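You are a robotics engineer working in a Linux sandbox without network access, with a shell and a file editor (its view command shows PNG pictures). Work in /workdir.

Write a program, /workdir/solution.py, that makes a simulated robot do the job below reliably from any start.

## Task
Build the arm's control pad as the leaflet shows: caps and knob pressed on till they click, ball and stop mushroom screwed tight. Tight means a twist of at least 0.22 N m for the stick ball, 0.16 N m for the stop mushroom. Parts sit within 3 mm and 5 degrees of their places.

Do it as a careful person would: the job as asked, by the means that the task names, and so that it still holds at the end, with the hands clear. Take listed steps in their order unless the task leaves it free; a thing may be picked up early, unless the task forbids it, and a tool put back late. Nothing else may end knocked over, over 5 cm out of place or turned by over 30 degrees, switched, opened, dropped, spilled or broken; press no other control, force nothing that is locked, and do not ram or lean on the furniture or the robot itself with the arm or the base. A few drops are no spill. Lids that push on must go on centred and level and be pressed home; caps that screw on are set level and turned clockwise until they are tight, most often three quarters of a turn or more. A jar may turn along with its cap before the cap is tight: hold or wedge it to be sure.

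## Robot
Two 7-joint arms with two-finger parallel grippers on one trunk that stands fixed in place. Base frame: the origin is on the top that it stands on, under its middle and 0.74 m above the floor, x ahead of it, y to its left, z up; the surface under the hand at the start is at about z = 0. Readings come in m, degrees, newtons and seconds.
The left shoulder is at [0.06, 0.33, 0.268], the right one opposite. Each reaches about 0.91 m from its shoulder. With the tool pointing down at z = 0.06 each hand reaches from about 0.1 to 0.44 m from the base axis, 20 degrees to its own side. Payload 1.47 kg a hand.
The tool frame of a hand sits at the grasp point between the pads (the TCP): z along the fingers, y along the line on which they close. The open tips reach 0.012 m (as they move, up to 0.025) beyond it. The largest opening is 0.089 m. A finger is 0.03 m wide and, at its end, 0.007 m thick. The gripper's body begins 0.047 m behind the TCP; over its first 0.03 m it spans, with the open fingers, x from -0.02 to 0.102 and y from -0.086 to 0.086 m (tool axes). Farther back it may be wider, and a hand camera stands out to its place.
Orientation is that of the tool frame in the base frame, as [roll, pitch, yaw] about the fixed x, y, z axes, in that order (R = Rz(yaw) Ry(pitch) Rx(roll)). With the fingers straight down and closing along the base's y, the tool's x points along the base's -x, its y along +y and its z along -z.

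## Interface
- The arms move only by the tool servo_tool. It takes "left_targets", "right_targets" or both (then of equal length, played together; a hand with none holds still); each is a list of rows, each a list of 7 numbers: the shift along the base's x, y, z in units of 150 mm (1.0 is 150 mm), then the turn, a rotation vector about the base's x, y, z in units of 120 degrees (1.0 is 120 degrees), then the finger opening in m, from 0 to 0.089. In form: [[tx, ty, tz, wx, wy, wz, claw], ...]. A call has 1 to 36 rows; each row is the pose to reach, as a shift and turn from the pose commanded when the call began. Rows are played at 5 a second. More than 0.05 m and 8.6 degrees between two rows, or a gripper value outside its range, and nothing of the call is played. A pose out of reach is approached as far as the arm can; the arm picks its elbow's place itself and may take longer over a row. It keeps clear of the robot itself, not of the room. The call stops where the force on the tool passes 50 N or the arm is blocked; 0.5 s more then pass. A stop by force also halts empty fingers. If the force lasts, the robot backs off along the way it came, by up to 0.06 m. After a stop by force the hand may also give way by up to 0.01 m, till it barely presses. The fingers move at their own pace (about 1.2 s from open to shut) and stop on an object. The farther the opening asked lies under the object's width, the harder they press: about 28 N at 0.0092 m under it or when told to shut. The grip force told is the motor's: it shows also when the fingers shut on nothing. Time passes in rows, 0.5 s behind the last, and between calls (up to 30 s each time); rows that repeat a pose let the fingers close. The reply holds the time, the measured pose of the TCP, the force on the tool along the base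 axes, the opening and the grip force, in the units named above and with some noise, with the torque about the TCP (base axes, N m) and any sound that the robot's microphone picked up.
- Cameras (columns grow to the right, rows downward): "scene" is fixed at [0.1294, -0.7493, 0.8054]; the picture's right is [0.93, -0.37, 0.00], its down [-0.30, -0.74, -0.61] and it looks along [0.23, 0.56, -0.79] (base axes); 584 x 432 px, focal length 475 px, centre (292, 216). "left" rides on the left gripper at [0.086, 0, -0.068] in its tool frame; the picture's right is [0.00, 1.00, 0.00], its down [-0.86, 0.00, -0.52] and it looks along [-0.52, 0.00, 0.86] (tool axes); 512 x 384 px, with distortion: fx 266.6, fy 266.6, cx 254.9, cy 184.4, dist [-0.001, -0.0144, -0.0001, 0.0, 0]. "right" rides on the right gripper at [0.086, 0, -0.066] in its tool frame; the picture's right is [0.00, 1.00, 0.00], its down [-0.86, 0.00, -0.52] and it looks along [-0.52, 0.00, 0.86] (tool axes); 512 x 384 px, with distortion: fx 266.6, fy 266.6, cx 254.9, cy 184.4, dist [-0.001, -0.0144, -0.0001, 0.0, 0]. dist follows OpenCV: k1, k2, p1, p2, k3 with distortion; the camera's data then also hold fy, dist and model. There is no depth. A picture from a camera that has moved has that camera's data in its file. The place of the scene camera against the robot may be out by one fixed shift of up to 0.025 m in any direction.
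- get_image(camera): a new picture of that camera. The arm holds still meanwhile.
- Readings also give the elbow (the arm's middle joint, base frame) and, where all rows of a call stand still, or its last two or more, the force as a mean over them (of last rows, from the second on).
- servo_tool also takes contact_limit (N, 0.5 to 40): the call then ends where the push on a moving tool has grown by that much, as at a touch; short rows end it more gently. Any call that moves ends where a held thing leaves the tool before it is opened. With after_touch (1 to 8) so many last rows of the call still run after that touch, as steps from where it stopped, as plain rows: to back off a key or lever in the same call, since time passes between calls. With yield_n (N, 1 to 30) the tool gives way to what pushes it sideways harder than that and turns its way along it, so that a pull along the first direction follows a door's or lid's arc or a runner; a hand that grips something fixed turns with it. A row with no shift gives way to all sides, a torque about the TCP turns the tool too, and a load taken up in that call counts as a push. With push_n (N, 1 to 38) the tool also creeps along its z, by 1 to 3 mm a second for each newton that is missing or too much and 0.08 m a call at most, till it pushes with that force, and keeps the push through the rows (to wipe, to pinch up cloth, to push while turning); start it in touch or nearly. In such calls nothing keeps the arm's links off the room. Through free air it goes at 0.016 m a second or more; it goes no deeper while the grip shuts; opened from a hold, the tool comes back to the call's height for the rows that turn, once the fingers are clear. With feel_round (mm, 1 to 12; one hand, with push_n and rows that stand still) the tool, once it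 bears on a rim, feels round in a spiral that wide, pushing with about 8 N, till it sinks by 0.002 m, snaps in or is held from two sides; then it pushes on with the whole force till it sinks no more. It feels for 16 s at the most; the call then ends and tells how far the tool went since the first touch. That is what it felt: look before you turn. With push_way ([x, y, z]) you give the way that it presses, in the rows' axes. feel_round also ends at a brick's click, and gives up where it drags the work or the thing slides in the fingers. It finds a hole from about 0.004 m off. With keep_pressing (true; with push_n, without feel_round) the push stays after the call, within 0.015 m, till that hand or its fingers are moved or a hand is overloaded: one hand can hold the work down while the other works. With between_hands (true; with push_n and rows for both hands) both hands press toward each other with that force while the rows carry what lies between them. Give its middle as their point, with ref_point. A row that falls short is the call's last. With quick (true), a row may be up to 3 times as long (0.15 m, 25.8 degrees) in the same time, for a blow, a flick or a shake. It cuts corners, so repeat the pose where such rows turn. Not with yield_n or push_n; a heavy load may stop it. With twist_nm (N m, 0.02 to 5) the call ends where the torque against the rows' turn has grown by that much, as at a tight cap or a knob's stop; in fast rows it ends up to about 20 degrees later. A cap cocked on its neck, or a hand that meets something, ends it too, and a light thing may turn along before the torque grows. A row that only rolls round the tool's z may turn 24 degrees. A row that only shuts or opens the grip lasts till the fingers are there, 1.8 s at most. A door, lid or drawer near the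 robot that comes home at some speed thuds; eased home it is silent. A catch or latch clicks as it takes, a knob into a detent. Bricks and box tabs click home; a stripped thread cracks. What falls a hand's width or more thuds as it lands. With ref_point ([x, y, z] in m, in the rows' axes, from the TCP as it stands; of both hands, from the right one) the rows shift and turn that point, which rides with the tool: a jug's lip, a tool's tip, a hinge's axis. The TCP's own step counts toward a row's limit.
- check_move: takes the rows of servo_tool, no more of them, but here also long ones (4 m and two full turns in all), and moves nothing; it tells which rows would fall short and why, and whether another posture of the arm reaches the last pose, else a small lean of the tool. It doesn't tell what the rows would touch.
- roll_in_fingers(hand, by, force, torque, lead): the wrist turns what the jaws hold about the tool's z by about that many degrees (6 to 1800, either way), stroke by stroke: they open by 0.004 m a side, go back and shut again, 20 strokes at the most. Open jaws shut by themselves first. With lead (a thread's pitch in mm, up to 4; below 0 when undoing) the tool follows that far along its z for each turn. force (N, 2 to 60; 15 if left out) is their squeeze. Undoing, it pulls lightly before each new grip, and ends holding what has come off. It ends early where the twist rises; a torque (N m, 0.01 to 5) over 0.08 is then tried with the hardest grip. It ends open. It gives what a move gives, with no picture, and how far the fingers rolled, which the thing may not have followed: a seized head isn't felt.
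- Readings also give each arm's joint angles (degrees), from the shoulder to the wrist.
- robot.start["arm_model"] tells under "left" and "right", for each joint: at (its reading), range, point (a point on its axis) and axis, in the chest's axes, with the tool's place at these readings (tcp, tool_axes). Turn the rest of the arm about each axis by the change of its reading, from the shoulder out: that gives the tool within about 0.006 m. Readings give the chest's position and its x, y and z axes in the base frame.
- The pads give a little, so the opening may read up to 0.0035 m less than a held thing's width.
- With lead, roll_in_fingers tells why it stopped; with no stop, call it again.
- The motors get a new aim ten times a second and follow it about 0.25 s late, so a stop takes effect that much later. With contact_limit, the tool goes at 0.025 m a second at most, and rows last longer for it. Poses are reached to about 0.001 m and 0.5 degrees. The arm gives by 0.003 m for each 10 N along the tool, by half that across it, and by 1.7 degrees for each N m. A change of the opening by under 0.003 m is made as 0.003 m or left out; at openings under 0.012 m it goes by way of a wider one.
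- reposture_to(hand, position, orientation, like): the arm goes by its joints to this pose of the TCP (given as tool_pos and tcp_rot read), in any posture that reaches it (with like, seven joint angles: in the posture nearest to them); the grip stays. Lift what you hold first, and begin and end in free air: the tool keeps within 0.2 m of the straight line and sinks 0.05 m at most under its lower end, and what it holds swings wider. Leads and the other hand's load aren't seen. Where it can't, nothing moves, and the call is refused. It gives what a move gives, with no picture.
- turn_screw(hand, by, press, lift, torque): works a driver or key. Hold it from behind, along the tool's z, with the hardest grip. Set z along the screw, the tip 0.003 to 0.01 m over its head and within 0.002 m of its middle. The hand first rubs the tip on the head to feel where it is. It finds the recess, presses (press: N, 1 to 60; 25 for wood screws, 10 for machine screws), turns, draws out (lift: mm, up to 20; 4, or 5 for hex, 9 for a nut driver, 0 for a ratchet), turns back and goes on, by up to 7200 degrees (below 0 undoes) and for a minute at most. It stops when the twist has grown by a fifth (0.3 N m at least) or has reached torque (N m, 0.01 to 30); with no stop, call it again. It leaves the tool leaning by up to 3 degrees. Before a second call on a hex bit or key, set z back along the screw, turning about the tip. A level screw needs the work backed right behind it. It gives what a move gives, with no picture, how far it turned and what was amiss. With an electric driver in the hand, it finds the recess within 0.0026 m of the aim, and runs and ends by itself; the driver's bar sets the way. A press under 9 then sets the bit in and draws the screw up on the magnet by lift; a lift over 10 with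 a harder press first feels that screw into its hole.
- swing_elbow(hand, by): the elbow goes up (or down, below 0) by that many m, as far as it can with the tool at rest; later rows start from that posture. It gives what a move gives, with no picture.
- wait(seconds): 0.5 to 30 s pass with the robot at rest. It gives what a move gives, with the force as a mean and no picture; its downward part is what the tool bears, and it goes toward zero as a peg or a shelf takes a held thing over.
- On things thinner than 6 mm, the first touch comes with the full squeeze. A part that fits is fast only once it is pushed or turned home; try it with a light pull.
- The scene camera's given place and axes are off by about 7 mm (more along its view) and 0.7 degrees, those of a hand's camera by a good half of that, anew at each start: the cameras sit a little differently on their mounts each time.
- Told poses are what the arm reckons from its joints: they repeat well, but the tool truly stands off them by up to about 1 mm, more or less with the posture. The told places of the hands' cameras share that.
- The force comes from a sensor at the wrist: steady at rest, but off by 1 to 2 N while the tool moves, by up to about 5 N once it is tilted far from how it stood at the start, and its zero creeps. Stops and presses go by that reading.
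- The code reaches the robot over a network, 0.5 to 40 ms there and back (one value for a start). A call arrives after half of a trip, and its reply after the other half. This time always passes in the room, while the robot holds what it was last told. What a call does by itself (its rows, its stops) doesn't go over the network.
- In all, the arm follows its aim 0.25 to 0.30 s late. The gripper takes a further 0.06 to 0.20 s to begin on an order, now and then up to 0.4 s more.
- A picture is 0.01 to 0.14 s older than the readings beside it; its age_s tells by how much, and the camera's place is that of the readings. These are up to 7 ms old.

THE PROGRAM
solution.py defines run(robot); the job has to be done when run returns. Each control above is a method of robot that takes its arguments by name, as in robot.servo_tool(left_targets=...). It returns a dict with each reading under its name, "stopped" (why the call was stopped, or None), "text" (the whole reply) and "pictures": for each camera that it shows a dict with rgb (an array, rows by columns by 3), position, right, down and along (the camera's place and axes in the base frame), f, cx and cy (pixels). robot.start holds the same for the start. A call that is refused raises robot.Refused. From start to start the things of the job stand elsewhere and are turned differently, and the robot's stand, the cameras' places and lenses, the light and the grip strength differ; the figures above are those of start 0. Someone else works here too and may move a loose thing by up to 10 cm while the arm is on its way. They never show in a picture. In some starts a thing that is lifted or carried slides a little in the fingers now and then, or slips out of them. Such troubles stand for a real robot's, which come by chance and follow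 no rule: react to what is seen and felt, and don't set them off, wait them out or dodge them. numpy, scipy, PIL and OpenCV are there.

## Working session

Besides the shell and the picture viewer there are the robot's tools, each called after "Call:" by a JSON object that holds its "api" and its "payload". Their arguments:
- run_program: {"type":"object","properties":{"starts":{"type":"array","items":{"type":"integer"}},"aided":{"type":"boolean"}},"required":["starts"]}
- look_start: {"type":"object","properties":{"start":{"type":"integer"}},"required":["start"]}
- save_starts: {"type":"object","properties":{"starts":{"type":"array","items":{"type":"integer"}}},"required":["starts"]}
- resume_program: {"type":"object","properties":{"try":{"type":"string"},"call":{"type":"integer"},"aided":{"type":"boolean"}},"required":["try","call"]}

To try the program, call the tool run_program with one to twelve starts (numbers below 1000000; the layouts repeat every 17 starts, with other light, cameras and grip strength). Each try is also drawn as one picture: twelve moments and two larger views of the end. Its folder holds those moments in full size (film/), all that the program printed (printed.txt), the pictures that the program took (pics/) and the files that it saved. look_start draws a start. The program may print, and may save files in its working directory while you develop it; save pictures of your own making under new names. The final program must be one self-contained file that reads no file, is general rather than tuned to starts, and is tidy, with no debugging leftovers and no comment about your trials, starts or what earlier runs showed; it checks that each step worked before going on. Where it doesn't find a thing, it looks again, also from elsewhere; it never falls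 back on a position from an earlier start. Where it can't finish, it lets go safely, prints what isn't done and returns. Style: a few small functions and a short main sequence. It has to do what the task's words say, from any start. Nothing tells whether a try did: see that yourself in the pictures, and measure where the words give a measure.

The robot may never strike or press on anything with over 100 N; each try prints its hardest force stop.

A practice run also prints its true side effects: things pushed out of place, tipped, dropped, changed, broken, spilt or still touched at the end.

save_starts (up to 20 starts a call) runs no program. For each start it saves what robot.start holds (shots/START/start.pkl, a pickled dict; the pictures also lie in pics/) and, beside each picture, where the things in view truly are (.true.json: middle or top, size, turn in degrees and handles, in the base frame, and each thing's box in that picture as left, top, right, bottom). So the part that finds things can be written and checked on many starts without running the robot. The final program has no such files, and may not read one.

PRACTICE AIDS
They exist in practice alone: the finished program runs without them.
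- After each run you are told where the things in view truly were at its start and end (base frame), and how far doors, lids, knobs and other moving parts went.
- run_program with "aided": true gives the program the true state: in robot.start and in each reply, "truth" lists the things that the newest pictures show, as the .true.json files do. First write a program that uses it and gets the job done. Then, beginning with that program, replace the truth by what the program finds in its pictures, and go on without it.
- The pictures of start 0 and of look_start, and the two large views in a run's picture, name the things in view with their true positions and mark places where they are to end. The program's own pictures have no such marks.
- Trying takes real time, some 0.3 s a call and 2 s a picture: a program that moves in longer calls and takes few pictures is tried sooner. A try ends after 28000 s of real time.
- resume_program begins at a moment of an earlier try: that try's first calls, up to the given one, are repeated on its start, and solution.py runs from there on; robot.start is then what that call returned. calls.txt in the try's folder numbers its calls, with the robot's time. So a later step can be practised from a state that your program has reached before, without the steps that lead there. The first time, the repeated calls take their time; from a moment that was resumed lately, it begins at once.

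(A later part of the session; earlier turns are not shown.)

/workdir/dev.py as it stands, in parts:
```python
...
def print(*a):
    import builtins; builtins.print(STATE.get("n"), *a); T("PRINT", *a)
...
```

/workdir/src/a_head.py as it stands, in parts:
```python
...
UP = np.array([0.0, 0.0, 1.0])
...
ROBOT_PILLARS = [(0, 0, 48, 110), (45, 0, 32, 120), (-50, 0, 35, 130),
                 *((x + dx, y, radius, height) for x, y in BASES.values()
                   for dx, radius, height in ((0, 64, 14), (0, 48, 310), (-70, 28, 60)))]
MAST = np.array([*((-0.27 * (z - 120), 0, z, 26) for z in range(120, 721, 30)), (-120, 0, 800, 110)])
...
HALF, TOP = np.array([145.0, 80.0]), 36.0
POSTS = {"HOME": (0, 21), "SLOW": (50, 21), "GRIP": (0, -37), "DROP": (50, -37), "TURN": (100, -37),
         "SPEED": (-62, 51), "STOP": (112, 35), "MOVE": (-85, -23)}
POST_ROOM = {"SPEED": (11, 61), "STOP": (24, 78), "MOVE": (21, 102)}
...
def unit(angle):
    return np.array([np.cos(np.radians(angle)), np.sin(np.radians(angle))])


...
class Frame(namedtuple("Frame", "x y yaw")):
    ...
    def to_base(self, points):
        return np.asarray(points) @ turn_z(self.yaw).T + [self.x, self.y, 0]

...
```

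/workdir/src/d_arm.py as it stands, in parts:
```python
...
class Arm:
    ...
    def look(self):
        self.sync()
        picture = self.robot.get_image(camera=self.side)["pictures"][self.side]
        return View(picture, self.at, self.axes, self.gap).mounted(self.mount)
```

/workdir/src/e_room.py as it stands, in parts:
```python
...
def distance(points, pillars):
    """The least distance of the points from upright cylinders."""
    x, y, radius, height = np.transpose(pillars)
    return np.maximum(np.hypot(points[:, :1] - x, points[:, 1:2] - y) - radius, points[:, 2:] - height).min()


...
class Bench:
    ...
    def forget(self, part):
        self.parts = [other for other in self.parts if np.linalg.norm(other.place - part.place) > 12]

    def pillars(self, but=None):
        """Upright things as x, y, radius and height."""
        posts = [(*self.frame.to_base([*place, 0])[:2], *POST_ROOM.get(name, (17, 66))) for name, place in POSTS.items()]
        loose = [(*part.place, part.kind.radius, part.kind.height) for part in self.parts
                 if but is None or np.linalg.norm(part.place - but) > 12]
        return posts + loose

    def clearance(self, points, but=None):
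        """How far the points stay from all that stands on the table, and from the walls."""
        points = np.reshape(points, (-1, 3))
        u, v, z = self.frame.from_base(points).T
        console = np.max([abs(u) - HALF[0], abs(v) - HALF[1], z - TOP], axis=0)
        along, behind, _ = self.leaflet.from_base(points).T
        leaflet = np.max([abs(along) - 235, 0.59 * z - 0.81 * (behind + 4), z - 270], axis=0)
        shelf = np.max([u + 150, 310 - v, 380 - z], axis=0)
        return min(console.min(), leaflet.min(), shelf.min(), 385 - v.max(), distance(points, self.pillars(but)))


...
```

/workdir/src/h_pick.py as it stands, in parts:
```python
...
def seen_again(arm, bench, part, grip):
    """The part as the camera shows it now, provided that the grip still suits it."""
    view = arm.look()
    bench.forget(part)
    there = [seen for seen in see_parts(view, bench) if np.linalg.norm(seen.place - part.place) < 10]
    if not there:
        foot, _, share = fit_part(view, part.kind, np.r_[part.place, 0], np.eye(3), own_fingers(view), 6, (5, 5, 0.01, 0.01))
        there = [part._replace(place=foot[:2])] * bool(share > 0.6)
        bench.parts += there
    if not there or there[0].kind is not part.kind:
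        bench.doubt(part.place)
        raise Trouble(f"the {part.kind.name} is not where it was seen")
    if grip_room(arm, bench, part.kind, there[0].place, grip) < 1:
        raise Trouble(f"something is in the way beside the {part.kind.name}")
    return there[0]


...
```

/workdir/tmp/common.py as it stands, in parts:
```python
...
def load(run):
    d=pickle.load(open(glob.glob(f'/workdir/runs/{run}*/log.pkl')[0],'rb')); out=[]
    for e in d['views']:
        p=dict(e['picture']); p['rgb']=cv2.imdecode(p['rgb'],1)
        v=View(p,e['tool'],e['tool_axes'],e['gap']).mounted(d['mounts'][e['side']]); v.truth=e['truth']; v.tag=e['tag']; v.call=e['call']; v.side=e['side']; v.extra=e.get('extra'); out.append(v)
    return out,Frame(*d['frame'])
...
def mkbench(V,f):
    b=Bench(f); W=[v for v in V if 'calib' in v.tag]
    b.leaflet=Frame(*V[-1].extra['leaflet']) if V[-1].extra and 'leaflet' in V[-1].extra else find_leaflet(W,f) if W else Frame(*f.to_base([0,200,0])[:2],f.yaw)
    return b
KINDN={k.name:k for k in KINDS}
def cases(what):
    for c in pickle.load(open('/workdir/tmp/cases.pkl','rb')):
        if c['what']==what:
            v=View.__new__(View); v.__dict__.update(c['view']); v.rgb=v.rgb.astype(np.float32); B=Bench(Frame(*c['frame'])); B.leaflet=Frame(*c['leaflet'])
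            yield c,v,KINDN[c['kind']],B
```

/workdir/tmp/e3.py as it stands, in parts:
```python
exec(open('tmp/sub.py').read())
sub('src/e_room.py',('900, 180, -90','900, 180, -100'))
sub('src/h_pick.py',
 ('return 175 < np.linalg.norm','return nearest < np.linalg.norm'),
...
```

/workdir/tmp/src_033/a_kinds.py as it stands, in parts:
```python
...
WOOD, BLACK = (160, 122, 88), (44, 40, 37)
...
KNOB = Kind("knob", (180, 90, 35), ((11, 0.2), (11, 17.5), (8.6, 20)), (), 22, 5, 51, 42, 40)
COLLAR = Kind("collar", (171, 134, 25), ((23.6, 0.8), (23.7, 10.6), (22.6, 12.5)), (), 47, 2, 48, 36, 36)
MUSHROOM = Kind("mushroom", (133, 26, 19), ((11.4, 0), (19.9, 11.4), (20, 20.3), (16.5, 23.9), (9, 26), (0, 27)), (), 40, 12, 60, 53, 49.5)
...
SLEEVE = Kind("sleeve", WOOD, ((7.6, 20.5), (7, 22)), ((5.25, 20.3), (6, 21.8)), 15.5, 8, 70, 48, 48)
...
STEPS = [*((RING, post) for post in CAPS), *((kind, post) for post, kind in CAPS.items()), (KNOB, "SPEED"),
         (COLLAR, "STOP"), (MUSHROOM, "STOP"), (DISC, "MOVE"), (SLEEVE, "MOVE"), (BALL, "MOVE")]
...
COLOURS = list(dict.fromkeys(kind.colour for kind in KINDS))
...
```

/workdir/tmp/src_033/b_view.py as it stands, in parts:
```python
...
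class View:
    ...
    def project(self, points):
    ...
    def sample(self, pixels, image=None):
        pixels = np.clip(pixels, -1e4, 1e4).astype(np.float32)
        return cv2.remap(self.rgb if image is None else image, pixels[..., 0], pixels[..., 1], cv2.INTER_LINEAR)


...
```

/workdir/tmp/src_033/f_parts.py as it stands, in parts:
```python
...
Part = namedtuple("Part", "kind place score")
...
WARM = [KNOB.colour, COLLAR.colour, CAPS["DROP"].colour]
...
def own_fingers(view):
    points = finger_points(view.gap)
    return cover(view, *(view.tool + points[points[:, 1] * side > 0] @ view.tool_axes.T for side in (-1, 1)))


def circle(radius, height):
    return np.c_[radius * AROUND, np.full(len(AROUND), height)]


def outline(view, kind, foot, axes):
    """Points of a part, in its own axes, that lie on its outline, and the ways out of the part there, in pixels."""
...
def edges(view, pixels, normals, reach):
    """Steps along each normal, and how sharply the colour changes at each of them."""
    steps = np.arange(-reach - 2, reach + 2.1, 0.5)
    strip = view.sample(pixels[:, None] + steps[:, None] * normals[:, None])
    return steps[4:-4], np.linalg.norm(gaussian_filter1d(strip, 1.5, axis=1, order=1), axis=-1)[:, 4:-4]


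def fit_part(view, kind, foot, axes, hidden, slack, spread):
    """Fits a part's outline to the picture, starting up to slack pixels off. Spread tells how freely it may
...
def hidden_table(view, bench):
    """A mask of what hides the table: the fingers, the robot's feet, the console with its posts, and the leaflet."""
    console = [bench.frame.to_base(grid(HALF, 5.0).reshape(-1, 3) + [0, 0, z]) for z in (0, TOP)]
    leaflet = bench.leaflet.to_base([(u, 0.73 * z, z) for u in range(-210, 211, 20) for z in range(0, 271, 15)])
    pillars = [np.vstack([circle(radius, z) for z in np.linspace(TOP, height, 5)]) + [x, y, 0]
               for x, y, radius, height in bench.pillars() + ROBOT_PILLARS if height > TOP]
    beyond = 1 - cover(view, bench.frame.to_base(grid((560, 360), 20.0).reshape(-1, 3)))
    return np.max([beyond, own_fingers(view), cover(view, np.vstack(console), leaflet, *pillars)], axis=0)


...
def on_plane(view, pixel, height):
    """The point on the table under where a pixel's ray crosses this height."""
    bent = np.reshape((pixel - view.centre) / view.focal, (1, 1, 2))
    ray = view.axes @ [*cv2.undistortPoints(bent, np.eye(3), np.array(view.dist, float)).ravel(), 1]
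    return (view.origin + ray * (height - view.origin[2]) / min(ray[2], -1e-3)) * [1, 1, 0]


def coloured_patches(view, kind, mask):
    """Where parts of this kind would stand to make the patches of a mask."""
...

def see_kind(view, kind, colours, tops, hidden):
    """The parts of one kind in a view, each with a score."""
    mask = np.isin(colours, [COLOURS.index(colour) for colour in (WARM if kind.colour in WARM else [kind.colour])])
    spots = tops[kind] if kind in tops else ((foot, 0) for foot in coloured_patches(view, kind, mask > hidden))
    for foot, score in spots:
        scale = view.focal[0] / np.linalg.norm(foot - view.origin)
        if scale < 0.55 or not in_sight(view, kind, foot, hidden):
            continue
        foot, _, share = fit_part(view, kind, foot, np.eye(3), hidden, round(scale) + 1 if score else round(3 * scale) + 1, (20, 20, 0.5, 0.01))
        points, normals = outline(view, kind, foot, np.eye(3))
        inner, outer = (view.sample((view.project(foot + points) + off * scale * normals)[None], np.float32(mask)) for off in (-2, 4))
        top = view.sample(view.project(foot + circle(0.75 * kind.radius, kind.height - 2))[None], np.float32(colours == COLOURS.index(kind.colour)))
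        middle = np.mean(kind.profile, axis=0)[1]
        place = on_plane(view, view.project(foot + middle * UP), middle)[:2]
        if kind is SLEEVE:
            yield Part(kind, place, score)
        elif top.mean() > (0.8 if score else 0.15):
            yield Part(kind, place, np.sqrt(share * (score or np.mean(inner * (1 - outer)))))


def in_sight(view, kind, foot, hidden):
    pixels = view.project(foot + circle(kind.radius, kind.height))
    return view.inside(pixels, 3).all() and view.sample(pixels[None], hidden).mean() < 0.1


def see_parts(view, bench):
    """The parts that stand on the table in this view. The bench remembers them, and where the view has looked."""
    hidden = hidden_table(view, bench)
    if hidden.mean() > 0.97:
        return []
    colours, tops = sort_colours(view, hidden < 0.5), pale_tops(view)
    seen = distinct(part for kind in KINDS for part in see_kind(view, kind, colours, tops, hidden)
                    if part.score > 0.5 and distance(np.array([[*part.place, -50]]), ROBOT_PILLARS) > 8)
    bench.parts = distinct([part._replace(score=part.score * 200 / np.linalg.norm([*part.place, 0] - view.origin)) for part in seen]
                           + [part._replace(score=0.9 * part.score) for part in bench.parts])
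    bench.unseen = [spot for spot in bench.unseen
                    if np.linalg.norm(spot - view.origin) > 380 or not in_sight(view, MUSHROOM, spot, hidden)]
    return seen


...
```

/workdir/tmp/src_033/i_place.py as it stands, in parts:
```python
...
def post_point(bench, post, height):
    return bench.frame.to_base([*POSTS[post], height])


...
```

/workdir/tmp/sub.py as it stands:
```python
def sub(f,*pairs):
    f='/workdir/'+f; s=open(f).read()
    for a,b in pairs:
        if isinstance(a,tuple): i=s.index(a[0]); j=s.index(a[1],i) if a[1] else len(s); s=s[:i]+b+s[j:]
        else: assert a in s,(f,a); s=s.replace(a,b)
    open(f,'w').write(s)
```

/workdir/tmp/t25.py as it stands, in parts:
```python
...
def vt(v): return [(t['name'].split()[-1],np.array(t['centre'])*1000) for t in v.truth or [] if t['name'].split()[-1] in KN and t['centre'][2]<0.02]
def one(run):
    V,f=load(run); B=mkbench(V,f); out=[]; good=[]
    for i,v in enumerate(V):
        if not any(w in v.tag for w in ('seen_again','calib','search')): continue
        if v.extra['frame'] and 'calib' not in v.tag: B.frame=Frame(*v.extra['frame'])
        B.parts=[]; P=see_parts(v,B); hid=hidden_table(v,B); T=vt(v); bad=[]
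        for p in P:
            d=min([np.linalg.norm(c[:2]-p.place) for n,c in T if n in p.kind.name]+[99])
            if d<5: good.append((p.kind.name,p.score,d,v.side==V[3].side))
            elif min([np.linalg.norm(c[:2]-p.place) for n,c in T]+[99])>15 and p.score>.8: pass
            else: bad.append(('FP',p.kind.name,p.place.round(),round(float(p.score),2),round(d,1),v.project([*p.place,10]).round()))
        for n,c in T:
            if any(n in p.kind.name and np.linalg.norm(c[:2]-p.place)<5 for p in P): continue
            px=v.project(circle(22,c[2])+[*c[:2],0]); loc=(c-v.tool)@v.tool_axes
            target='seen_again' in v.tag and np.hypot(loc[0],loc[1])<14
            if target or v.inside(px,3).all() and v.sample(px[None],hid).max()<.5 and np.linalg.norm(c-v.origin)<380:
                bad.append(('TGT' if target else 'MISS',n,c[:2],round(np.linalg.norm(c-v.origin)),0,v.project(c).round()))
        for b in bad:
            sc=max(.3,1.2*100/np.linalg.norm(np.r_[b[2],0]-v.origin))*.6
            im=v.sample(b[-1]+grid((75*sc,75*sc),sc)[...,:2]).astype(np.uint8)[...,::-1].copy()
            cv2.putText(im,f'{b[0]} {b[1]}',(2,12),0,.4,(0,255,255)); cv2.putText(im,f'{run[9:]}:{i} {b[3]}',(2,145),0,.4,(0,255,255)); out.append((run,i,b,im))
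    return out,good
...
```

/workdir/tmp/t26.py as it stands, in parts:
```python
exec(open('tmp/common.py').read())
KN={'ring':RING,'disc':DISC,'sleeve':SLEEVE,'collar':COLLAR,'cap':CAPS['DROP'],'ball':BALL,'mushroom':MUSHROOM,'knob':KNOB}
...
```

View /workdir/tmp/a.png

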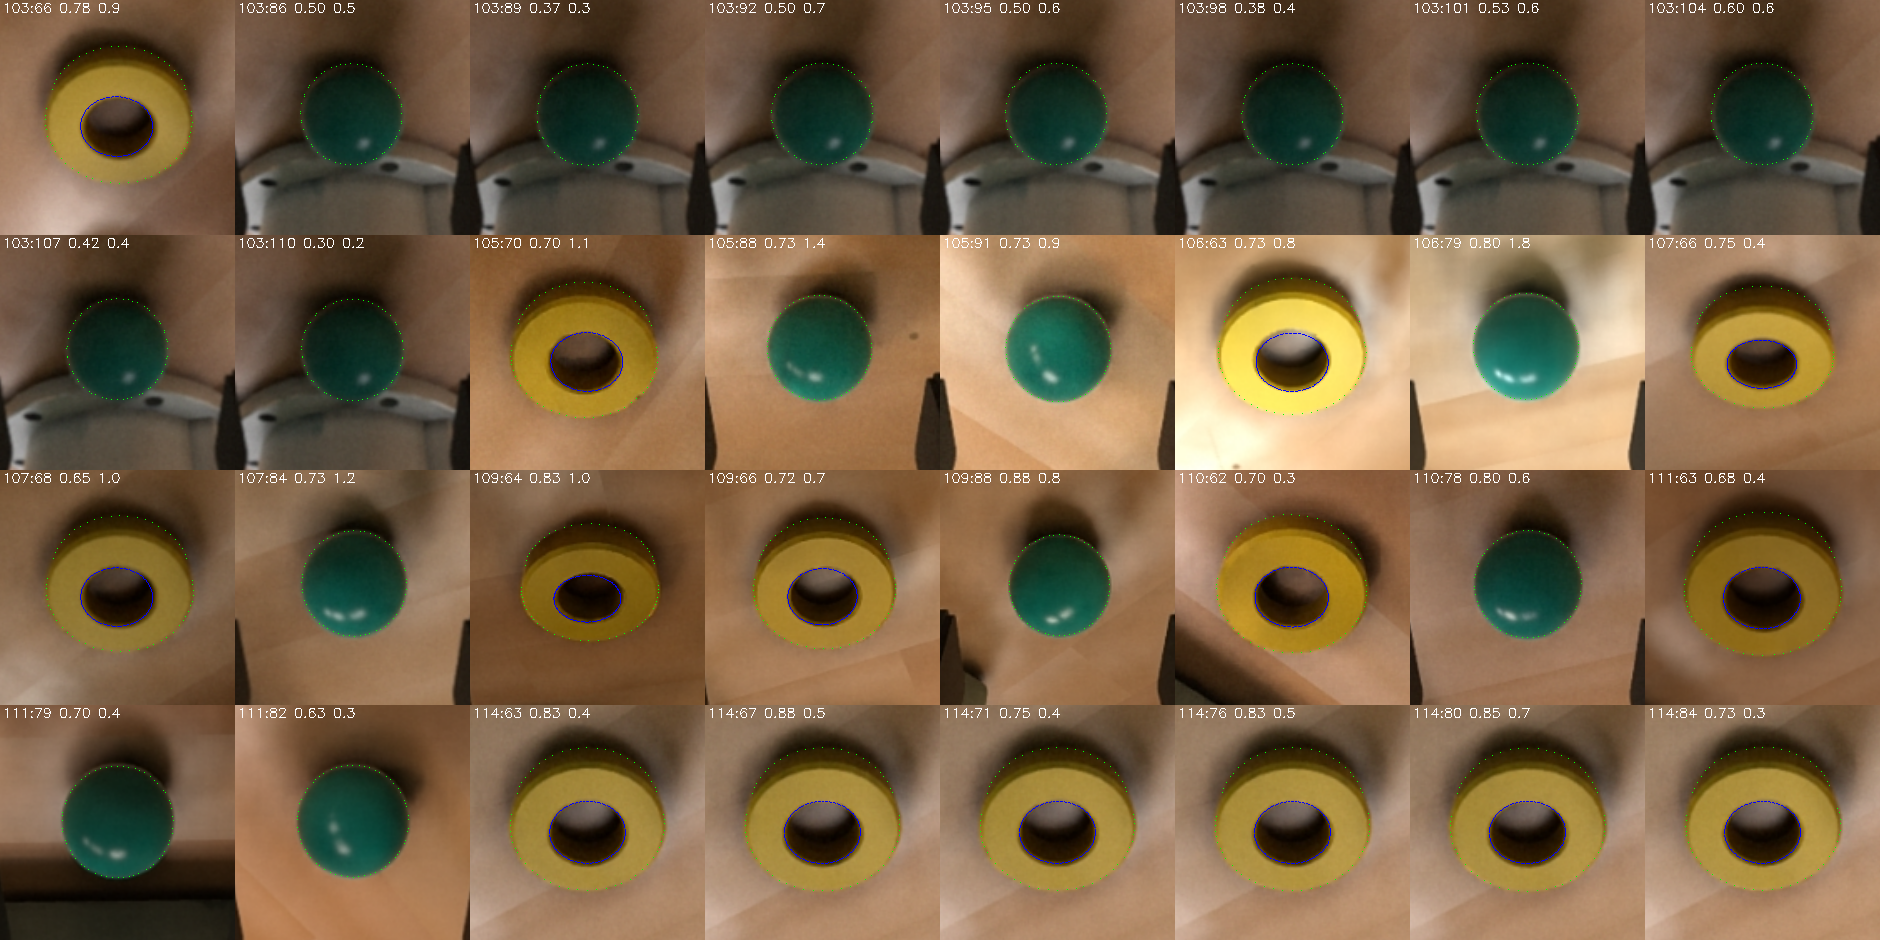

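```bash
cd /workdir; python3 - <<'E'
exec(open('tmp/sub.py').read())
sub('src/a_kinds.py',('(22.6, 12.5)), (), 47','(22.6, 12.5)), ((11.5, 12.4), (11.5, 12.5)), 47'))
E
cat > tmp/t28.py <<'E'
exec(open('tmp/common.py').read())
import collections, multiprocessing as mp
def mk(off,w):
    def edges_(view,pixels,normals,reach):
        steps=np.arange(-reach-2,reach+2.1,0.5); strip=view.sample(pixels[:,None]+steps[:,None]*normals[:,None])
        if off: strip=(80+off)*np.log(strip+off)
        strip=strip-(1-w)*strip.mean(-1,keepdims=True)
        return steps[4:-4],np.linalg.norm(gaussian_filter1d(strip,1.5,axis=1,order=1),axis=-1)[:,4:-4]*(1 if w==1 else 1.6)
    return edges_
C={w:list(cases(w)) for w in ('tgt','hold','seat')}
def one(a):
    global edges
    edges=mk(*a); rng=np.random.default_rng(0); R=collections.defaultdict(list)
    for what in C:
        for c,v,k,B in C[what]:
            n='cap' if 'cap' in k.name and 'white' not in k.name else k.name
            if n in('cap','ring') and rng.random()<.6: continue
            foot=np.r_[c['place'],0] if what=='tgt' else v.tool+v.tool_axes@c['foot'] if what=='hold' else post_point(B,c['step'][1],k.home)
            start=foot+np.r_[unit(rng.uniform(0,360))*(3 if what=='tgt' else 1),0]
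            f,_,sh=fit_part(v,k,start,np.eye(3),own_fingers(v),8,(5,5,.01,.01)); R[what,n].append((sh,np.linalg.norm(f-foot)))
    return R
VAR=eval(sys.argv[1])
with mp.Pool(2) as P: res=P.map(one,VAR)
print(VAR,'share min/p10/med, err med/p90/max')
for key in sorted(res[0]):
    print(f'{key[0]:4} {key[1]:9} {len(res[0][key]):3}',*[' | %.2f %.2f %.2f  %.1f %.1f %.1f'%(*np.percentile(np.array(r[key])[:,0],[0,10,50]),*np.percentile(np.array(r[key])[:,1],[50,90,100])) for r in res])
E
export OMP_NUM_THREADS=1 OPENBLAS_NUM_THREADS=1; free -g | head -2; time python3 tmp/t28.py "[(0,1),(0,.35),(30,1),(30,.5),(30,.25)]"
```

```text
               total        used        free      shared  buff/cache   available
Mem:               3           0           2           0           1           3
[(0, 1), (0, 0.35), (30, 1), (30, 0.5), (30, 0.25)] share min/p10/med, err med/p90/max
hold ball        9  | 0.97 0.98 1.00  0.4 0.9 2.2  | 0.97 0.98 1.00  0.4 0.9 2.2  | 0.93 0.95 1.00  0.4 0.9 2.1  | 0.93 0.95 0.97  0.4 0.9 2.1  | 0.88 0.89 0.93  0.4 0.8 2.0
hold cap        20  | 0.64 0.68 0.90  0.4 0.7 1.0  | 0.73 0.84 0.97  0.4 0.7 1.0  | 0.50 0.61 0.81  0.4 0.9 1.1  | 0.35 0.57 0.82  0.4 0.8 1.1  | 0.41 0.54 0.81  0.4 0.7 1.2
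hold collar     10  | 0.29 0.37 0.40  0.6 1.2 1.3  | 0.30 0.37 0.43  0.4 1.1 1.1  | 0.36 0.37 0.47  0.5 1.2 1.3  | 0.38 0.41 0.49  0.4 1.1 1.2  | 0.44 0.44 0.51  0.3 1.1 1.1
hold dust disc  10  | 1.00 1.00 1.00  0.3 0.9 1.2  | 1.00 1.00 1.00  0.3 0.9 1.2  | 1.00 1.00 1.00  0.3 0.9 1.2  | 1.00 1.00 1.00  0.3 0.9 1.2  | 1.00 1.00 1.00  0.3 0.9 1.2
hold knob       11  | 0.95 1.00 1.00  0.3 0.5 0.6  | 0.97 1.00 1.00  0.3 0.6 0.6  | 0.97 1.00 1.00  0.4 0.6 0.6  | 1.00 1.00 1.00  0.4 0.6 0.7  | 1.00 1.00 1.00  0.4 0.6 0.7
hold mushroom   10  | 0.81 0.84 0.87  0.2 0.6 0.6  | 0.81 0.84 0.87  0.2 0.6 0.6  | 0.81 0.84 0.87  0.2 0.6 0.6  | 0.81 0.84 0.87  0.2 0.6 0.6  | 0.84 0.86 0.87  0.2 0.6 0.6
hold ring       31  | 0.33 0.78 0.90  0.3 0.5 3.0  | 0.36 0.79 0.89  0.3 0.5 3.1  | 0.38 0.80 0.89  0.3 0.5 2.7  | 0.39 0.81 0.87  0.3 0.5 2.7  | 0.38 0.80 0.88  0.3 0.5 2.7
hold sleeve      9  | 0.31 0.42 0.48  0.7 1.5 1.9  | 0.30 0.37 0.54  0.8 1.5 1.9  | 0.36 0.42 0.55  0.7 1.7 2.2  | 0.35 0.42 0.55  0.7 1.7 2.2  | 0.31 0.39 0.51  0.8 1.6 2.2
hold white cap  11  | 0.69 0.74 0.79  0.3 0.6 0.6  | 0.69 0.74 0.79  0.3 0.6 0.6  | 0.60 0.67 0.72  0.5 0.7 0.8  | 0.59 0.67 0.74  0.5 0.7 0.8  | 0.59 0.67 0.74  0.5 0.7 0.8
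seat ball        7  | 0.75 0.75 0.83  0.2 0.8 1.0  | 0.82 0.82 0.85  0.3 0.8 1.0  | 0.75 0.77 0.78  0.2 1.0 1.1  | 0.73 0.74 0.78  0.3 0.9 1.1  | 0.77 0.77 0.82  0.3 0.9 1.1
seat cap        17  | 0.82 0.87 0.95  0.3 0.4 1.0  | 0.88 0.91 0.97  0.3 0.4 1.0  | 0.78 0.81 0.92  0.3 0.6 0.7  | 0.78 0.83 0.92  0.4 0.6 0.7  | 0.72 0.81 0.93  0.6 0.8 1.0
seat collar     10  | 0.71 0.75 0.80  0.7 1.6 2.0  | 0.75 0.76 0.82  0.7 1.6 1.9  | 0.55 0.56 0.64  0.8 1.6 1.9  | 0.42 0.42 0.56  0.7 1.5 1.6  | 0.31 0.32 0.45  0.6 1.3 1.4
seat dust disc  10  | 0.93 0.93 0.93  0.4 0.5 0.6  | 0.92 0.93 0.93  0.4 0.5 0.6  | 0.93 0.93 0.93  0.4 0.5 0.7  | 0.93 0.93 0.93  0.4 0.5 0.7  | 0.92 0.93 0.93  0.4 0.5 0.7
seat knob       11  | 0.88 0.90 0.93  0.3 0.5 0.6  | 0.98 0.98 1.00  0.3 0.6 0.7  | 0.85 0.85 0.93  0.2 0.5 0.5  | 0.93 0.95 0.97  0.2 0.5 0.5  | 0.93 0.93 0.95  0.3 0.5 0.6
seat mushroom   10  | 0.85 0.90 0.94  0.8 1.9 2.4  | 0.87 0.88 0.94  0.9 1.9 2.4  | 0.73 0.79 0.91  0.6 1.8 2.1  | 0.73 0.73 0.88  0.7 1.8 2.1  | 0.57 0.67 0.82  0.7 1.8 2.1
seat ring       22  | 0.69 0.70 0.71  0.4 0.6 0.7  | 0.69 0.70 0.72  0.4 0.6 0.7  | 0.64 0.68 0.69  0.4 0.6 0.7  | 0.63 0.69 0.72  0.4 0.6 0.7  | 0.64 0.69 0.72  0.4 0.6 0.7
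seat sleeve      9  | 0.32 0.42 0.50  1.2 1.4 1.6  | 0.31 0.41 0.50  1.2 1.4 1.6  | 0.32 0.40 0.48  1.2 1.4 1.6  | 0.31 0.41 0.47  1.2 1.4 1.6  | 0.31 0.39 0.47  1.1 1.4 1.6
seat white cap  11  | 0.78 0.80 0.83  0.4 0.6 0.6  | 0.78 0.82 0.83  0.4 0.6 0.6  | 0.62 0.67 0.73  0.3 0.5 0.6  | 0.62 0.67 0.75  0.3 0.5 0.6  | 0.63 0.67 0.77  0.3 0.5 0.6
tgt  ball       42  | 0.38 0.42 0.68  0.5 1.8 2.5  | 0.67 0.70 0.77  0.9 1.6 2.6  | 0.48 0.52 0.68  0.8 2.0 2.5  | 0.37 0.42 0.70  0.6 1.9 2.4  | 0.63 0.73 0.81  0.8 1.7 2.5
tgt  cap        44  | 0.78 0.87 0.94  0.6 1.6 1.9  | 0.78 0.91 0.98  0.6 1.6 2.0  | 0.82 0.85 0.92  0.7 1.6 2.0  | 0.80 0.88 0.94  0.6 1.6 2.0  | 0.72 0.88 0.93  0.7 1.6 2.0
tgt  collar     43  | 0.31 0.35 0.54  0.6 1.4 1.7  | 0.38 0.54 0.71  0.6 1.4 1.8  | 0.40 0.50 0.72  0.5 1.4 1.8  | 0.36 0.46 0.72  0.6 1.3 1.9  | 0.30 0.40 0.62  0.8 1.2 2.2
tgt  dust disc  20  | 0.87 0.90 1.00  0.5 0.8 1.0  | 0.87 0.91 1.00  0.5 0.8 1.0  | 0.90 0.95 1.00  0.5 0.7 1.0  | 0.90 0.95 1.00  0.5 0.8 1.0  | 0.90 0.93 1.00  0.6 0.8 1.0
tgt  knob       14  | 0.87 0.89 0.94  0.7 1.1 1.8  | 0.95 0.97 0.99  0.7 1.1 1.9  | 0.83 0.90 0.93  0.7 1.1 1.8  | 0.83 0.91 0.95  0.7 1.1 1.8  | 0.87 0.92 0.96  0.7 1.1 1.9
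tgt  mushroom   26  | 0.82 0.90 0.96  0.8 1.3 1.8  | 0.70 0.88 0.97  0.9 1.4 1.9  | 0.80 0.83 0.90  0.7 1.3 1.8  | 0.80 0.80 0.89  0.8 1.3 1.8  | 0.73 0.75 0.85  0.8 1.3 1.9
tgt  ring       98  | 0.72 0.81 0.86  0.5 1.0 1.8  | 0.75 0.79 0.86  0.5 1.0 1.8  | 0.34 0.82 0.87  0.5 1.0 3.3  | 0.35 0.81 0.88  0.6 1.0 3.3  | 0.35 0.81 0.87  0.6 1.0 2.6
tgt  sleeve     20  | 0.55 0.69 0.94  0.6 1.0 1.3  | 0.62 0.68 0.94  0.6 1.0 1.3  | 0.59 0.69 0.90  0.7 0.9 1.3  | 0.60 0.76 0.88  0.7 0.9 1.3  | 0.69 0.76 0.93  0.6 0.9 1.3
tgt  white cap  32  | 0.45 0.52 0.74  0.7 4.0 5.6  | 0.60 0.69 0.80  0.6 1.1 1.3  | 0.45 0.55 0.75  0.7 1.2 5.6  | 0.58 0.70 0.78  0.6 1.1 1.3  | 0.63 0.73 0.82  0.6 1.1 1.4
real	1m55.995s
user	2m27.746s
sys	0m25.571s
```

```bash
cd /workdir; python3 - <<'E'
exec(open('tmp/sub.py').read())
sub('src/f_parts.py',('''    """Steps along each normal, and how sharply the colour changes at each of them."""''','''    """Steps along each normal, and how sharply the colour changes at each of them. Hue counts more than shade."""'''),
('''    return steps[4:-4], np.linalg.norm(gaussian_filter1d(strip, 1.5, axis=1, order=1), axis=-1)[:, 4:-4]''',
'''    change = gaussian_filter1d(1.6 * strip - strip.mean(-1, keepdims=True), 1.5, axis=1, order=1)
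    return steps[4:-4], np.linalg.norm(change, axis=-1)[:, 4:-4]'''))
E
cat > tmp/t29.py <<'E'
exec(open('tmp/common.py').read())
C={w:[x for x in cases(w) if x[2] is COLLAR] for w in ('tgt','hold','seat')}
for bore in [()]+[((r,h-.1),(r,h)) for r,h in ((10.6,12.4),(11,12.4),(11.5,12.4),(12,12.4),(11,11.6),(11.5,11.6))]:
    k=COLLAR._replace(bore=bore); rng=np.random.default_rng(0); s=''
    for what in C:
        R=[]
        for c,v,_,B in C[what]:
            foot=np.r_[c['place'],0] if what=='tgt' else v.tool+v.tool_axes@c['foot'] if what=='hold' else post_point(B,c['step'][1],k.home)
            f,_,sh=fit_part(v,k,foot+np.r_[unit(rng.uniform(0,360))*(4 if what=='tgt' else 1),0],np.eye(3),own_fingers(v),10,(5,5,.01,.01)); R.append((sh,np.linalg.norm(f-foot)))
        R=np.array(R); s+=' | %s %.2f %.2f %.2f  %.1f %.1f %.1f'%(what,*np.percentile(R[:,0],[0,10,50]),*np.percentile(R[:,1],[50,90,100]))
    print(bore[1:],s)
E
python3 tmp/t29.py
```

```text
()  | tgt 0.47 0.48 0.80  1.0 1.9 3.0 | hold 0.84 0.86 0.89  0.2 0.9 1.0 | seat 0.63 0.68 0.80  0.5 1.2 1.7
((10.6, 12.4),)  | tgt 0.16 0.38 0.53  0.6 1.4 1.8 | hold 0.37 0.38 0.46  0.8 1.4 1.5 | seat 0.45 0.47 0.53  0.8 1.7 2.0
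((11, 12.4),)  | tgt 0.33 0.45 0.57  0.6 1.4 1.8 | hold 0.38 0.43 0.50  0.6 1.3 1.4 | seat 0.59 0.60 0.63  0.7 1.6 1.9
((11.5, 12.4),)  | tgt 0.38 0.55 0.73  0.6 1.3 1.8 | hold 0.34 0.40 0.47  0.4 1.1 1.1 | seat 0.75 0.76 0.84  0.6 1.5 1.9
((12, 12.4),)  | tgt 0.51 0.54 0.72  0.6 1.3 1.8 | hold 0.51 0.53 0.57  0.2 0.9 1.0 | seat 0.68 0.70 0.79  0.6 1.4 1.8
((11, 11.6),)  | tgt 0.38 0.47 0.58  0.7 1.1 2.0 | hold 0.47 0.61 0.74  0.3 1.0 1.1 | seat 0.47 0.50 0.58  0.6 1.5 1.9
((11.5, 11.6),)  | tgt 0.68 0.73 0.82  0.7 1.1 2.0 | hold 0.79 0.79 0.82  0.2 0.9 0.9 | seat 0.78 0.82 0.85  0.5 1.4 1.8
```

```bash
cd /workdir; cat > tmp/e4.py <<'E'
exec(open('tmp/sub.py').read())
sub('src/a_kinds.py',('((11.5, 12.4), (11.5, 12.5))','((11.5, 11.5), (11.5, 11.6))'))
sub('src/f_parts.py',
 (('    pillars = [np.vstack','    beyond ='),'''    pillars = [np.vstack([circle(radius, z) for z in np.linspace(0 if height < TOP else TOP, height, 5)]) + [x, y, 0]
               for x, y, radius, height in [*bench.posts(), *ROBOT_PILLARS]]
    mast = np.vstack([circle(radius, z) + [x, y, 0] for x, y, z, radius in MAST[:-1]])
'''),
 ('leaflet, *pillars)]','leaflet, mast, *pillars)]'),
 (('def see_kind(','def in_sight'),'''def judge(view, kind, foot, colours, hidden, pale_score=0):
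    """The part that best fits the picture near this foot, with a score for its outline and its colour."""
    def share_of(classes, pixels):
        return view.sample(pixels[None], np.float32(np.isin(colours, [COLOURS.index(colour) for colour in classes])))

    scale = view.focal[0] / np.linalg.norm(foot - view.origin)
    foot, _, share = fit_part(view, kind, foot, np.eye(3), hidden, round(scale * (1 if pale_score else 4)) + 1, (20, 20, 0.5, 0.01))
    middle = np.mean(kind.profile, axis=0)[1]
    place = on_plane(view, view.project(foot + middle * UP), middle)[:2]
    if kind is SLEEVE:
        return Part(kind, place, pale_score * (share_of([WOOD], view.project(foot + circle(11, kind.height))).mean() > 0.6))
    points, normals = outline(view, kind, foot, np.eye(3))
    inner, outer = (share_of(alike(kind), view.project(foot + points) + off * scale * normals) for off in (-2, 4))
    top = share_of(alike(kind), view.project(foot + circle(0.8 * kind.radius, kind.height - 2))).mean()
    return Part(kind, place, np.sqrt(share * (pale_score or np.mean(inner * (1 - outer)))) * (top > (0.8 if pale_score else 0.4)))


def alike(kind):
    """The colours into which a part of this kind may be sorted."""
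    return WARM if kind.colour in WARM else [kind.colour]


def see_kind(view, kind, colours, tops, hidden, due):
    """The parts of one kind in a view. One that is due at a place is also seen against the things behind it."""
    mask = np.isin(colours, [COLOURS.index(colour) for colour in alike(kind)])
    spots = tops.get(kind, ((foot, 0) for foot in coloured_patches(view, kind, mask > hidden)))
    for foot, pale_score in spots:
        if due and due.kind is kind and np.linalg.norm(foot[:2] - due.place) < 8:
            yield judge(view, kind, foot, colours, own_fingers(view), pale_score)
        elif np.linalg.norm(foot - view.origin) < 480 and in_sight(view, kind, foot, hidden):
            yield judge(view, kind, foot, colours, hidden, pale_score)
    if due and due.kind is kind and kind not in tops:
        yield judge(view, kind, np.r_[due.place, 0], colours, own_fingers(view))


'''),
 ('def see_parts(view, bench):','def see_parts(view, bench, due=None):'),
 ('''    if hidden.mean() > 0.97:
        return []
''','''    if hidden.mean() > 0.995:
        return []
'''),
 ('colours, tops, hidden)\n                    if','colours, tops, hidden, due)\n                    if'))
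sub('src/e_room.py',
 (('    def pillars(','    def clearance'),'''    def posts(self):
        """The posts with all that goes on them, as x, y, radius and height."""
        return [(*self.frame.to_base([*place, 0])[:2], *POST_ROOM.get(name, (17, 66))) for name, place in POSTS.items()]

'''),
 ('''        return min(console.min(), leaflet.min(), shelf.min(), 385 - v.max(), distance(points, self.pillars(but)))''',
 '''        loose = [(*part.place, part.kind.radius, part.kind.height) for part in self.parts
                 if but is None or np.linalg.norm(part.place - but) > 12]
        return min(console.min(), leaflet.min(), shelf.min(), 385 - v.max(), distance(points, self.posts() + loose))'''))
sub('src/h_pick.py',
 (('    view = arm.look()\n    bench.forget(part)','    if not there or'),'''    bench.forget(part)
    there = [seen for seen in see_parts(arm.look(), bench, part) if np.linalg.norm(seen.place - part.place) < 10]
'''))
sub('tmp/t25.py',("        B.parts=[]; P=see_parts(v,B); hid=hidden_table(v,B); T=vt(v); bad=[]",
"""        B.parts=[]; T=vt(v); bad=[]; due=None
        for n,c in T:
            loc=(c-v.tool)@v.tool_axes
            if 'seen_again' in v.tag and np.hypot(loc[0],loc[1])<14 and n in v.extra['step'][0]: due=Part(KINDN[v.extra['step'][0]],c[:2]+2.5*unit(i*77),1)
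        P=see_parts(v,B,due); hid=hidden_table(v,B)"""),
("sc=max(.3,1.2*100/np.linalg.norm(np.r_[b[2],0]-v.origin))*.6","sc=max(.4,150/np.linalg.norm(np.r_[b[2],0]-v.origin))"),
("V,f=load(run);","cv2.setNumThreads(1); V,f=load(run);"))
E
python3 tmp/e4.py; export OMP_NUM_THREADS=1 OPENBLAS_NUM_THREADS=1; time python3 tmp/t25.py 033
```

```text
[(('MISS', 'ball'), 21), (('MISS', 'mushroom'), 11), (('TGT', 'ball'), 10), (('FP', 'ring'), 6), (('MISS', 'collar'), 6), (('MISS', 'sleeve'), 5), (('FP', 'knob'), 5), (('MISS', 'ring'), 4), (('MISS', 'cap'), 4), (('MISS', 'disc'), 4), (('FP', 'ball'), 2), (('FP', 'white cap'), 1), (('FP', 'collar'), 1), (('FP', 'mushroom'), 1), (('FP', 'amber cap'), 1)]
amber cap 87 score [0.76 0.84 0.88 0.93] err [0.78 2.23 4.42]
ball 89 score [0.59 0.62 0.7  0.78] err [0.82 2.06 3.89]
blue cap 109 score [0.54 0.66 0.85 0.94] err [0.77 2.02 3.26]
collar 120 score [0.56 0.66 0.7  0.78] err [0.81 1.89 3.27]
dust disc 85 score [0.56 0.66 0.83 0.96] err [0.71 1.51 3.68]
green cap 122 score [0.68 0.81 0.93 0.97] err [0.76 2.29 4.09]
knob 76 score [0.89 0.91 0.96 0.99] err [0.86 2.47 4.95]
mushroom 97 score [0.73 0.8  0.84 0.91] err [1.02 2.4  3.67]
purple cap 110 score [0.74 0.81 0.93 0.97] err [0.85 2.27 3.63]
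ring 396 score [0.51 0.64 0.77 0.82] err [0.67 1.77 4.92]
sleeve 112 score [0.55 0.62 0.72 0.81] err [0.89 2.17 3.75]
white cap 90 score [0.72 0.77 0.83 0.87] err [1.01 2.11 3.04]
66
real	4m39.326s
user	7m20.672s
sys	1m3.443s
```

View /workdir/tmp/a.png

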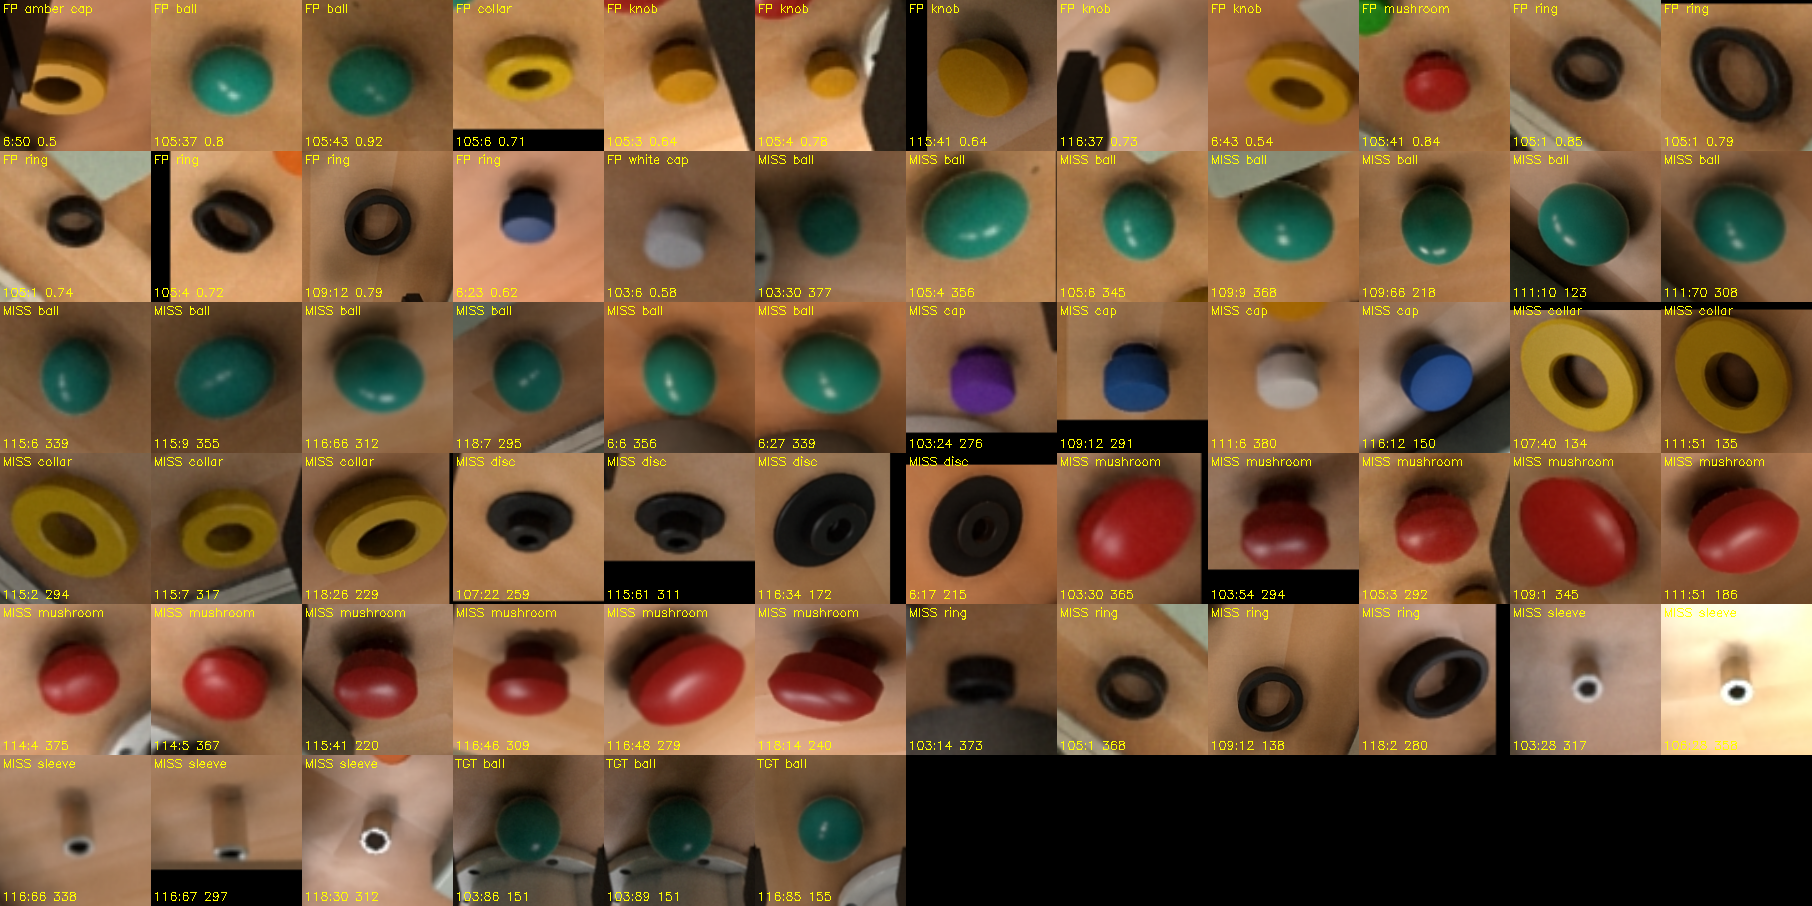

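```bash
cd /workdir; cat > tmp/e5.py <<'E'
exec(open('tmp/sub.py').read())
sub('src/f_parts.py',
 ('''    top = share_of(alike(kind), view.project(foot + circle(0.8 * kind.radius, kind.height - 2))).mean()
''','''    tops = [colour for colour in alike(kind) if (colour == KNOB.colour) == (kind is KNOB)]
    top = share_of(tops, view.project(foot + circle(0.8 * kind.radius, min(kind.height - 2, 20)))).mean()
'''),('(0.8 if pale_score else 0.4)','(0.8 if pale_score else 0.25)'))
E
python3 tmp/e5.py; cat > tmp/t30.py <<'E'
exec(open('tmp/common.py').read())
_j=judge
def judge(view,kind,foot,*a):
    p=_j(view,kind,foot,*a)
    if kind.name==K: print('   ',foot.round(),p.place.round(),round(float(p.score),2))
    return p
_s=in_sight
def in_sight(view,kind,foot,hidden):
    r=_s(view,kind,foot,hidden)
    if kind.name==K and not r and foot.any() and len(B.unseen)==0: print('    hidden',foot.round())
    return r
for a in sys.argv[1:]:
    run,i,K=a.split(':'); V,f=load('033_start'+run); B=mkbench(V,f); v=V[int(i)]; print(a,[t['centre'] for t in v.truth if K.split()[-1] in t['name']]); see_parts(v,B)
E
python3 tmp/t30.py 103:30:mushroom 105:3:mushroom 109:1:mushroom 111:51:mushroom 114:4:mushroom 115:41:mushroom 116:48:mushroom 118:14:mushroom 107:40:collar 115:2:collar 105:4:ball 111:10:ball 115:9:ball 116:85:ball 103:28:sleeve 118:30:sleeve "116:12:blue cap" "116:34:dust disc"
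```

```text
103:30:mushroom [[0.11, 0.01, 0.014]]
    hidden [109.   9.   0.]
105:3:mushroom [[0.177, -0.267, 0.014]]
    hidden [ 176. -268.    0.]
109:1:mushroom [[0.484, -0.382, 0.014]]
    hidden [ 487. -382.    0.]
111:51:mushroom [[0.211, -0.448, 0.014]]
    hidden [ 208. -449.    0.]
114:4:mushroom [[0.167, 0.281, 0.014]]
    hidden [165. 281.   0.]
115:41:mushroom [[0.159, 0.059, 0.014]]
    hidden [159.  61.   0.]
116:48:mushroom [[0.013, 0.199, 0.014]]
    hidden [ 10. 199.   0.]
118:14:mushroom [[0.046, -0.173, 0.014]]
    hidden [  44. -172.    0.]
107:40:collar [[0.097, 0.166, 0.006]]
    hidden [ 99. 167.   0.]
115:2:collar [[0.411, 0.028, 0.006]]
    hidden [410.  28.   0.]
105:4:ball [[0.235, -0.499, 0.016]]
    hidden [ 240. -499.    0.]
111:10:ball [[0.485, -0.184, 0.016]]
    hidden [ 483. -182.    0.]
115:9:ball [[0.077, 0.17, 0.016]]
    [ 77. 170.   0.] [ 77. 169.] 0.91
116:85:ball [[0.084, -0.216, 0.016]]
    [  85. -215.    0.] [  84. -216.] 1.0
103:28:sleeve [[0.21, 0.063, 0.011]]
    [208.  64.   0.] [209.  63.] 0.0
118:30:sleeve [[0.112, 0.013, 0.011]]
    [111.  12.   0.] [111.  12.] 0.0
116:12:blue cap [[0.19, 0.179, 0.01], [0.12, -0.025, 0.01], [0.386, -0.022, 0.01], [0.084, -0.111, 0.01], [0.349, 0.296, 0.01]]
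    hidden [384. -21.   0.]
116:34:dust disc [[0.589, 0.225, 0.006]]
    hidden [345. 294.   0.]
    [544. 330.   0.] [541. 328.] 0.42
    hidden [593. 229.   0.]
```

```bash
cd /workdir; sed -i 's/circle(11, kind.height)/circle(14, kind.height)/' src/f_parts.py; cat > tmp/t31.py <<'E'
exec(open('tmp/common.py').read())
import collections
R=collections.defaultdict(list)
for c,v,k,B in cases('seat'):
    i=STEPS.index((k,c['step'][1]))
    for j in (i,i+1,i+5):
        if j<len(STEPS):
            kk,post=STEPS[j]
            if j>i and np.linalg.norm(np.subtract(POSTS[post],POSTS[c['step'][1]]))>60: continue
            due=post_point(B,post,kk.home); f,_,sh=fit_part(v,kk,due,np.eye(3),own_fingers(v),6,(5,5,.01,.01))
            R[kk.name,j==i].append((sh,np.linalg.norm(f-due)))
for key in sorted(R):
    a=np.array(R[key]); ok=a[a[:,1]<2.5]; print(key,len(a),len(ok),np.percentile(ok[:,0],[0,10,50,90,100]) if len(ok) else '',a[:,1].max().round(1))
E
python3 tmp/t31.py
```

```text
('amber cap', False) 23 0  6.7
('amber cap', True) 11 11 [0.87 0.87 0.9  0.95 0.98] 1.0
('ball', False) 9 0  4.7
('ball', True) 7 7 [0.78 0.8  0.85 0.95 0.95] 1.0
('blue cap', False) 22 2 [0.25 0.26 0.29 0.33 0.33] 5.8
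('blue cap', True) 11 11 [0.95 0.97 1.   1.   1.  ] 0.9
('collar', True) 10 10 [0.78 0.81 0.86 0.9  0.91] 1.8
('dust disc', True) 10 10 [0.92 0.93 0.93 0.95 0.97] 0.6
('green cap', False) 12 0  5.1
('green cap', True) 11 11 [0.92 0.93 0.95 0.98 0.98] 0.6
('knob', True) 11 11 [0.98 0.98 1.   1.   1.  ] 0.7
('mushroom', False) 10 0  4.6
('mushroom', True) 10 10 [0.87 0.88 0.94 0.98 1.  ] 2.4
('purple cap', False) 23 0  6.6
('purple cap', True) 11 11 [0.95 0.95 1.   1.   1.  ] 0.7
('ring', False) 36 0  5.5
('ring', True) 59 59 [0.67 0.7  0.72 0.75 0.76] 0.7
('sleeve', False) 10 10 [0.25 0.3  0.33 0.38 0.39] 0.7
('sleeve', True) 9 9 [0.36 0.42 0.46 0.51 0.53] 1.6
('white cap', False) 12 1 [0.17 0.17 0.17 0.17 0.17] 4.9
('white cap', True) 11 11 [0.78 0.82 0.83 0.87 0.88] 0.6
```

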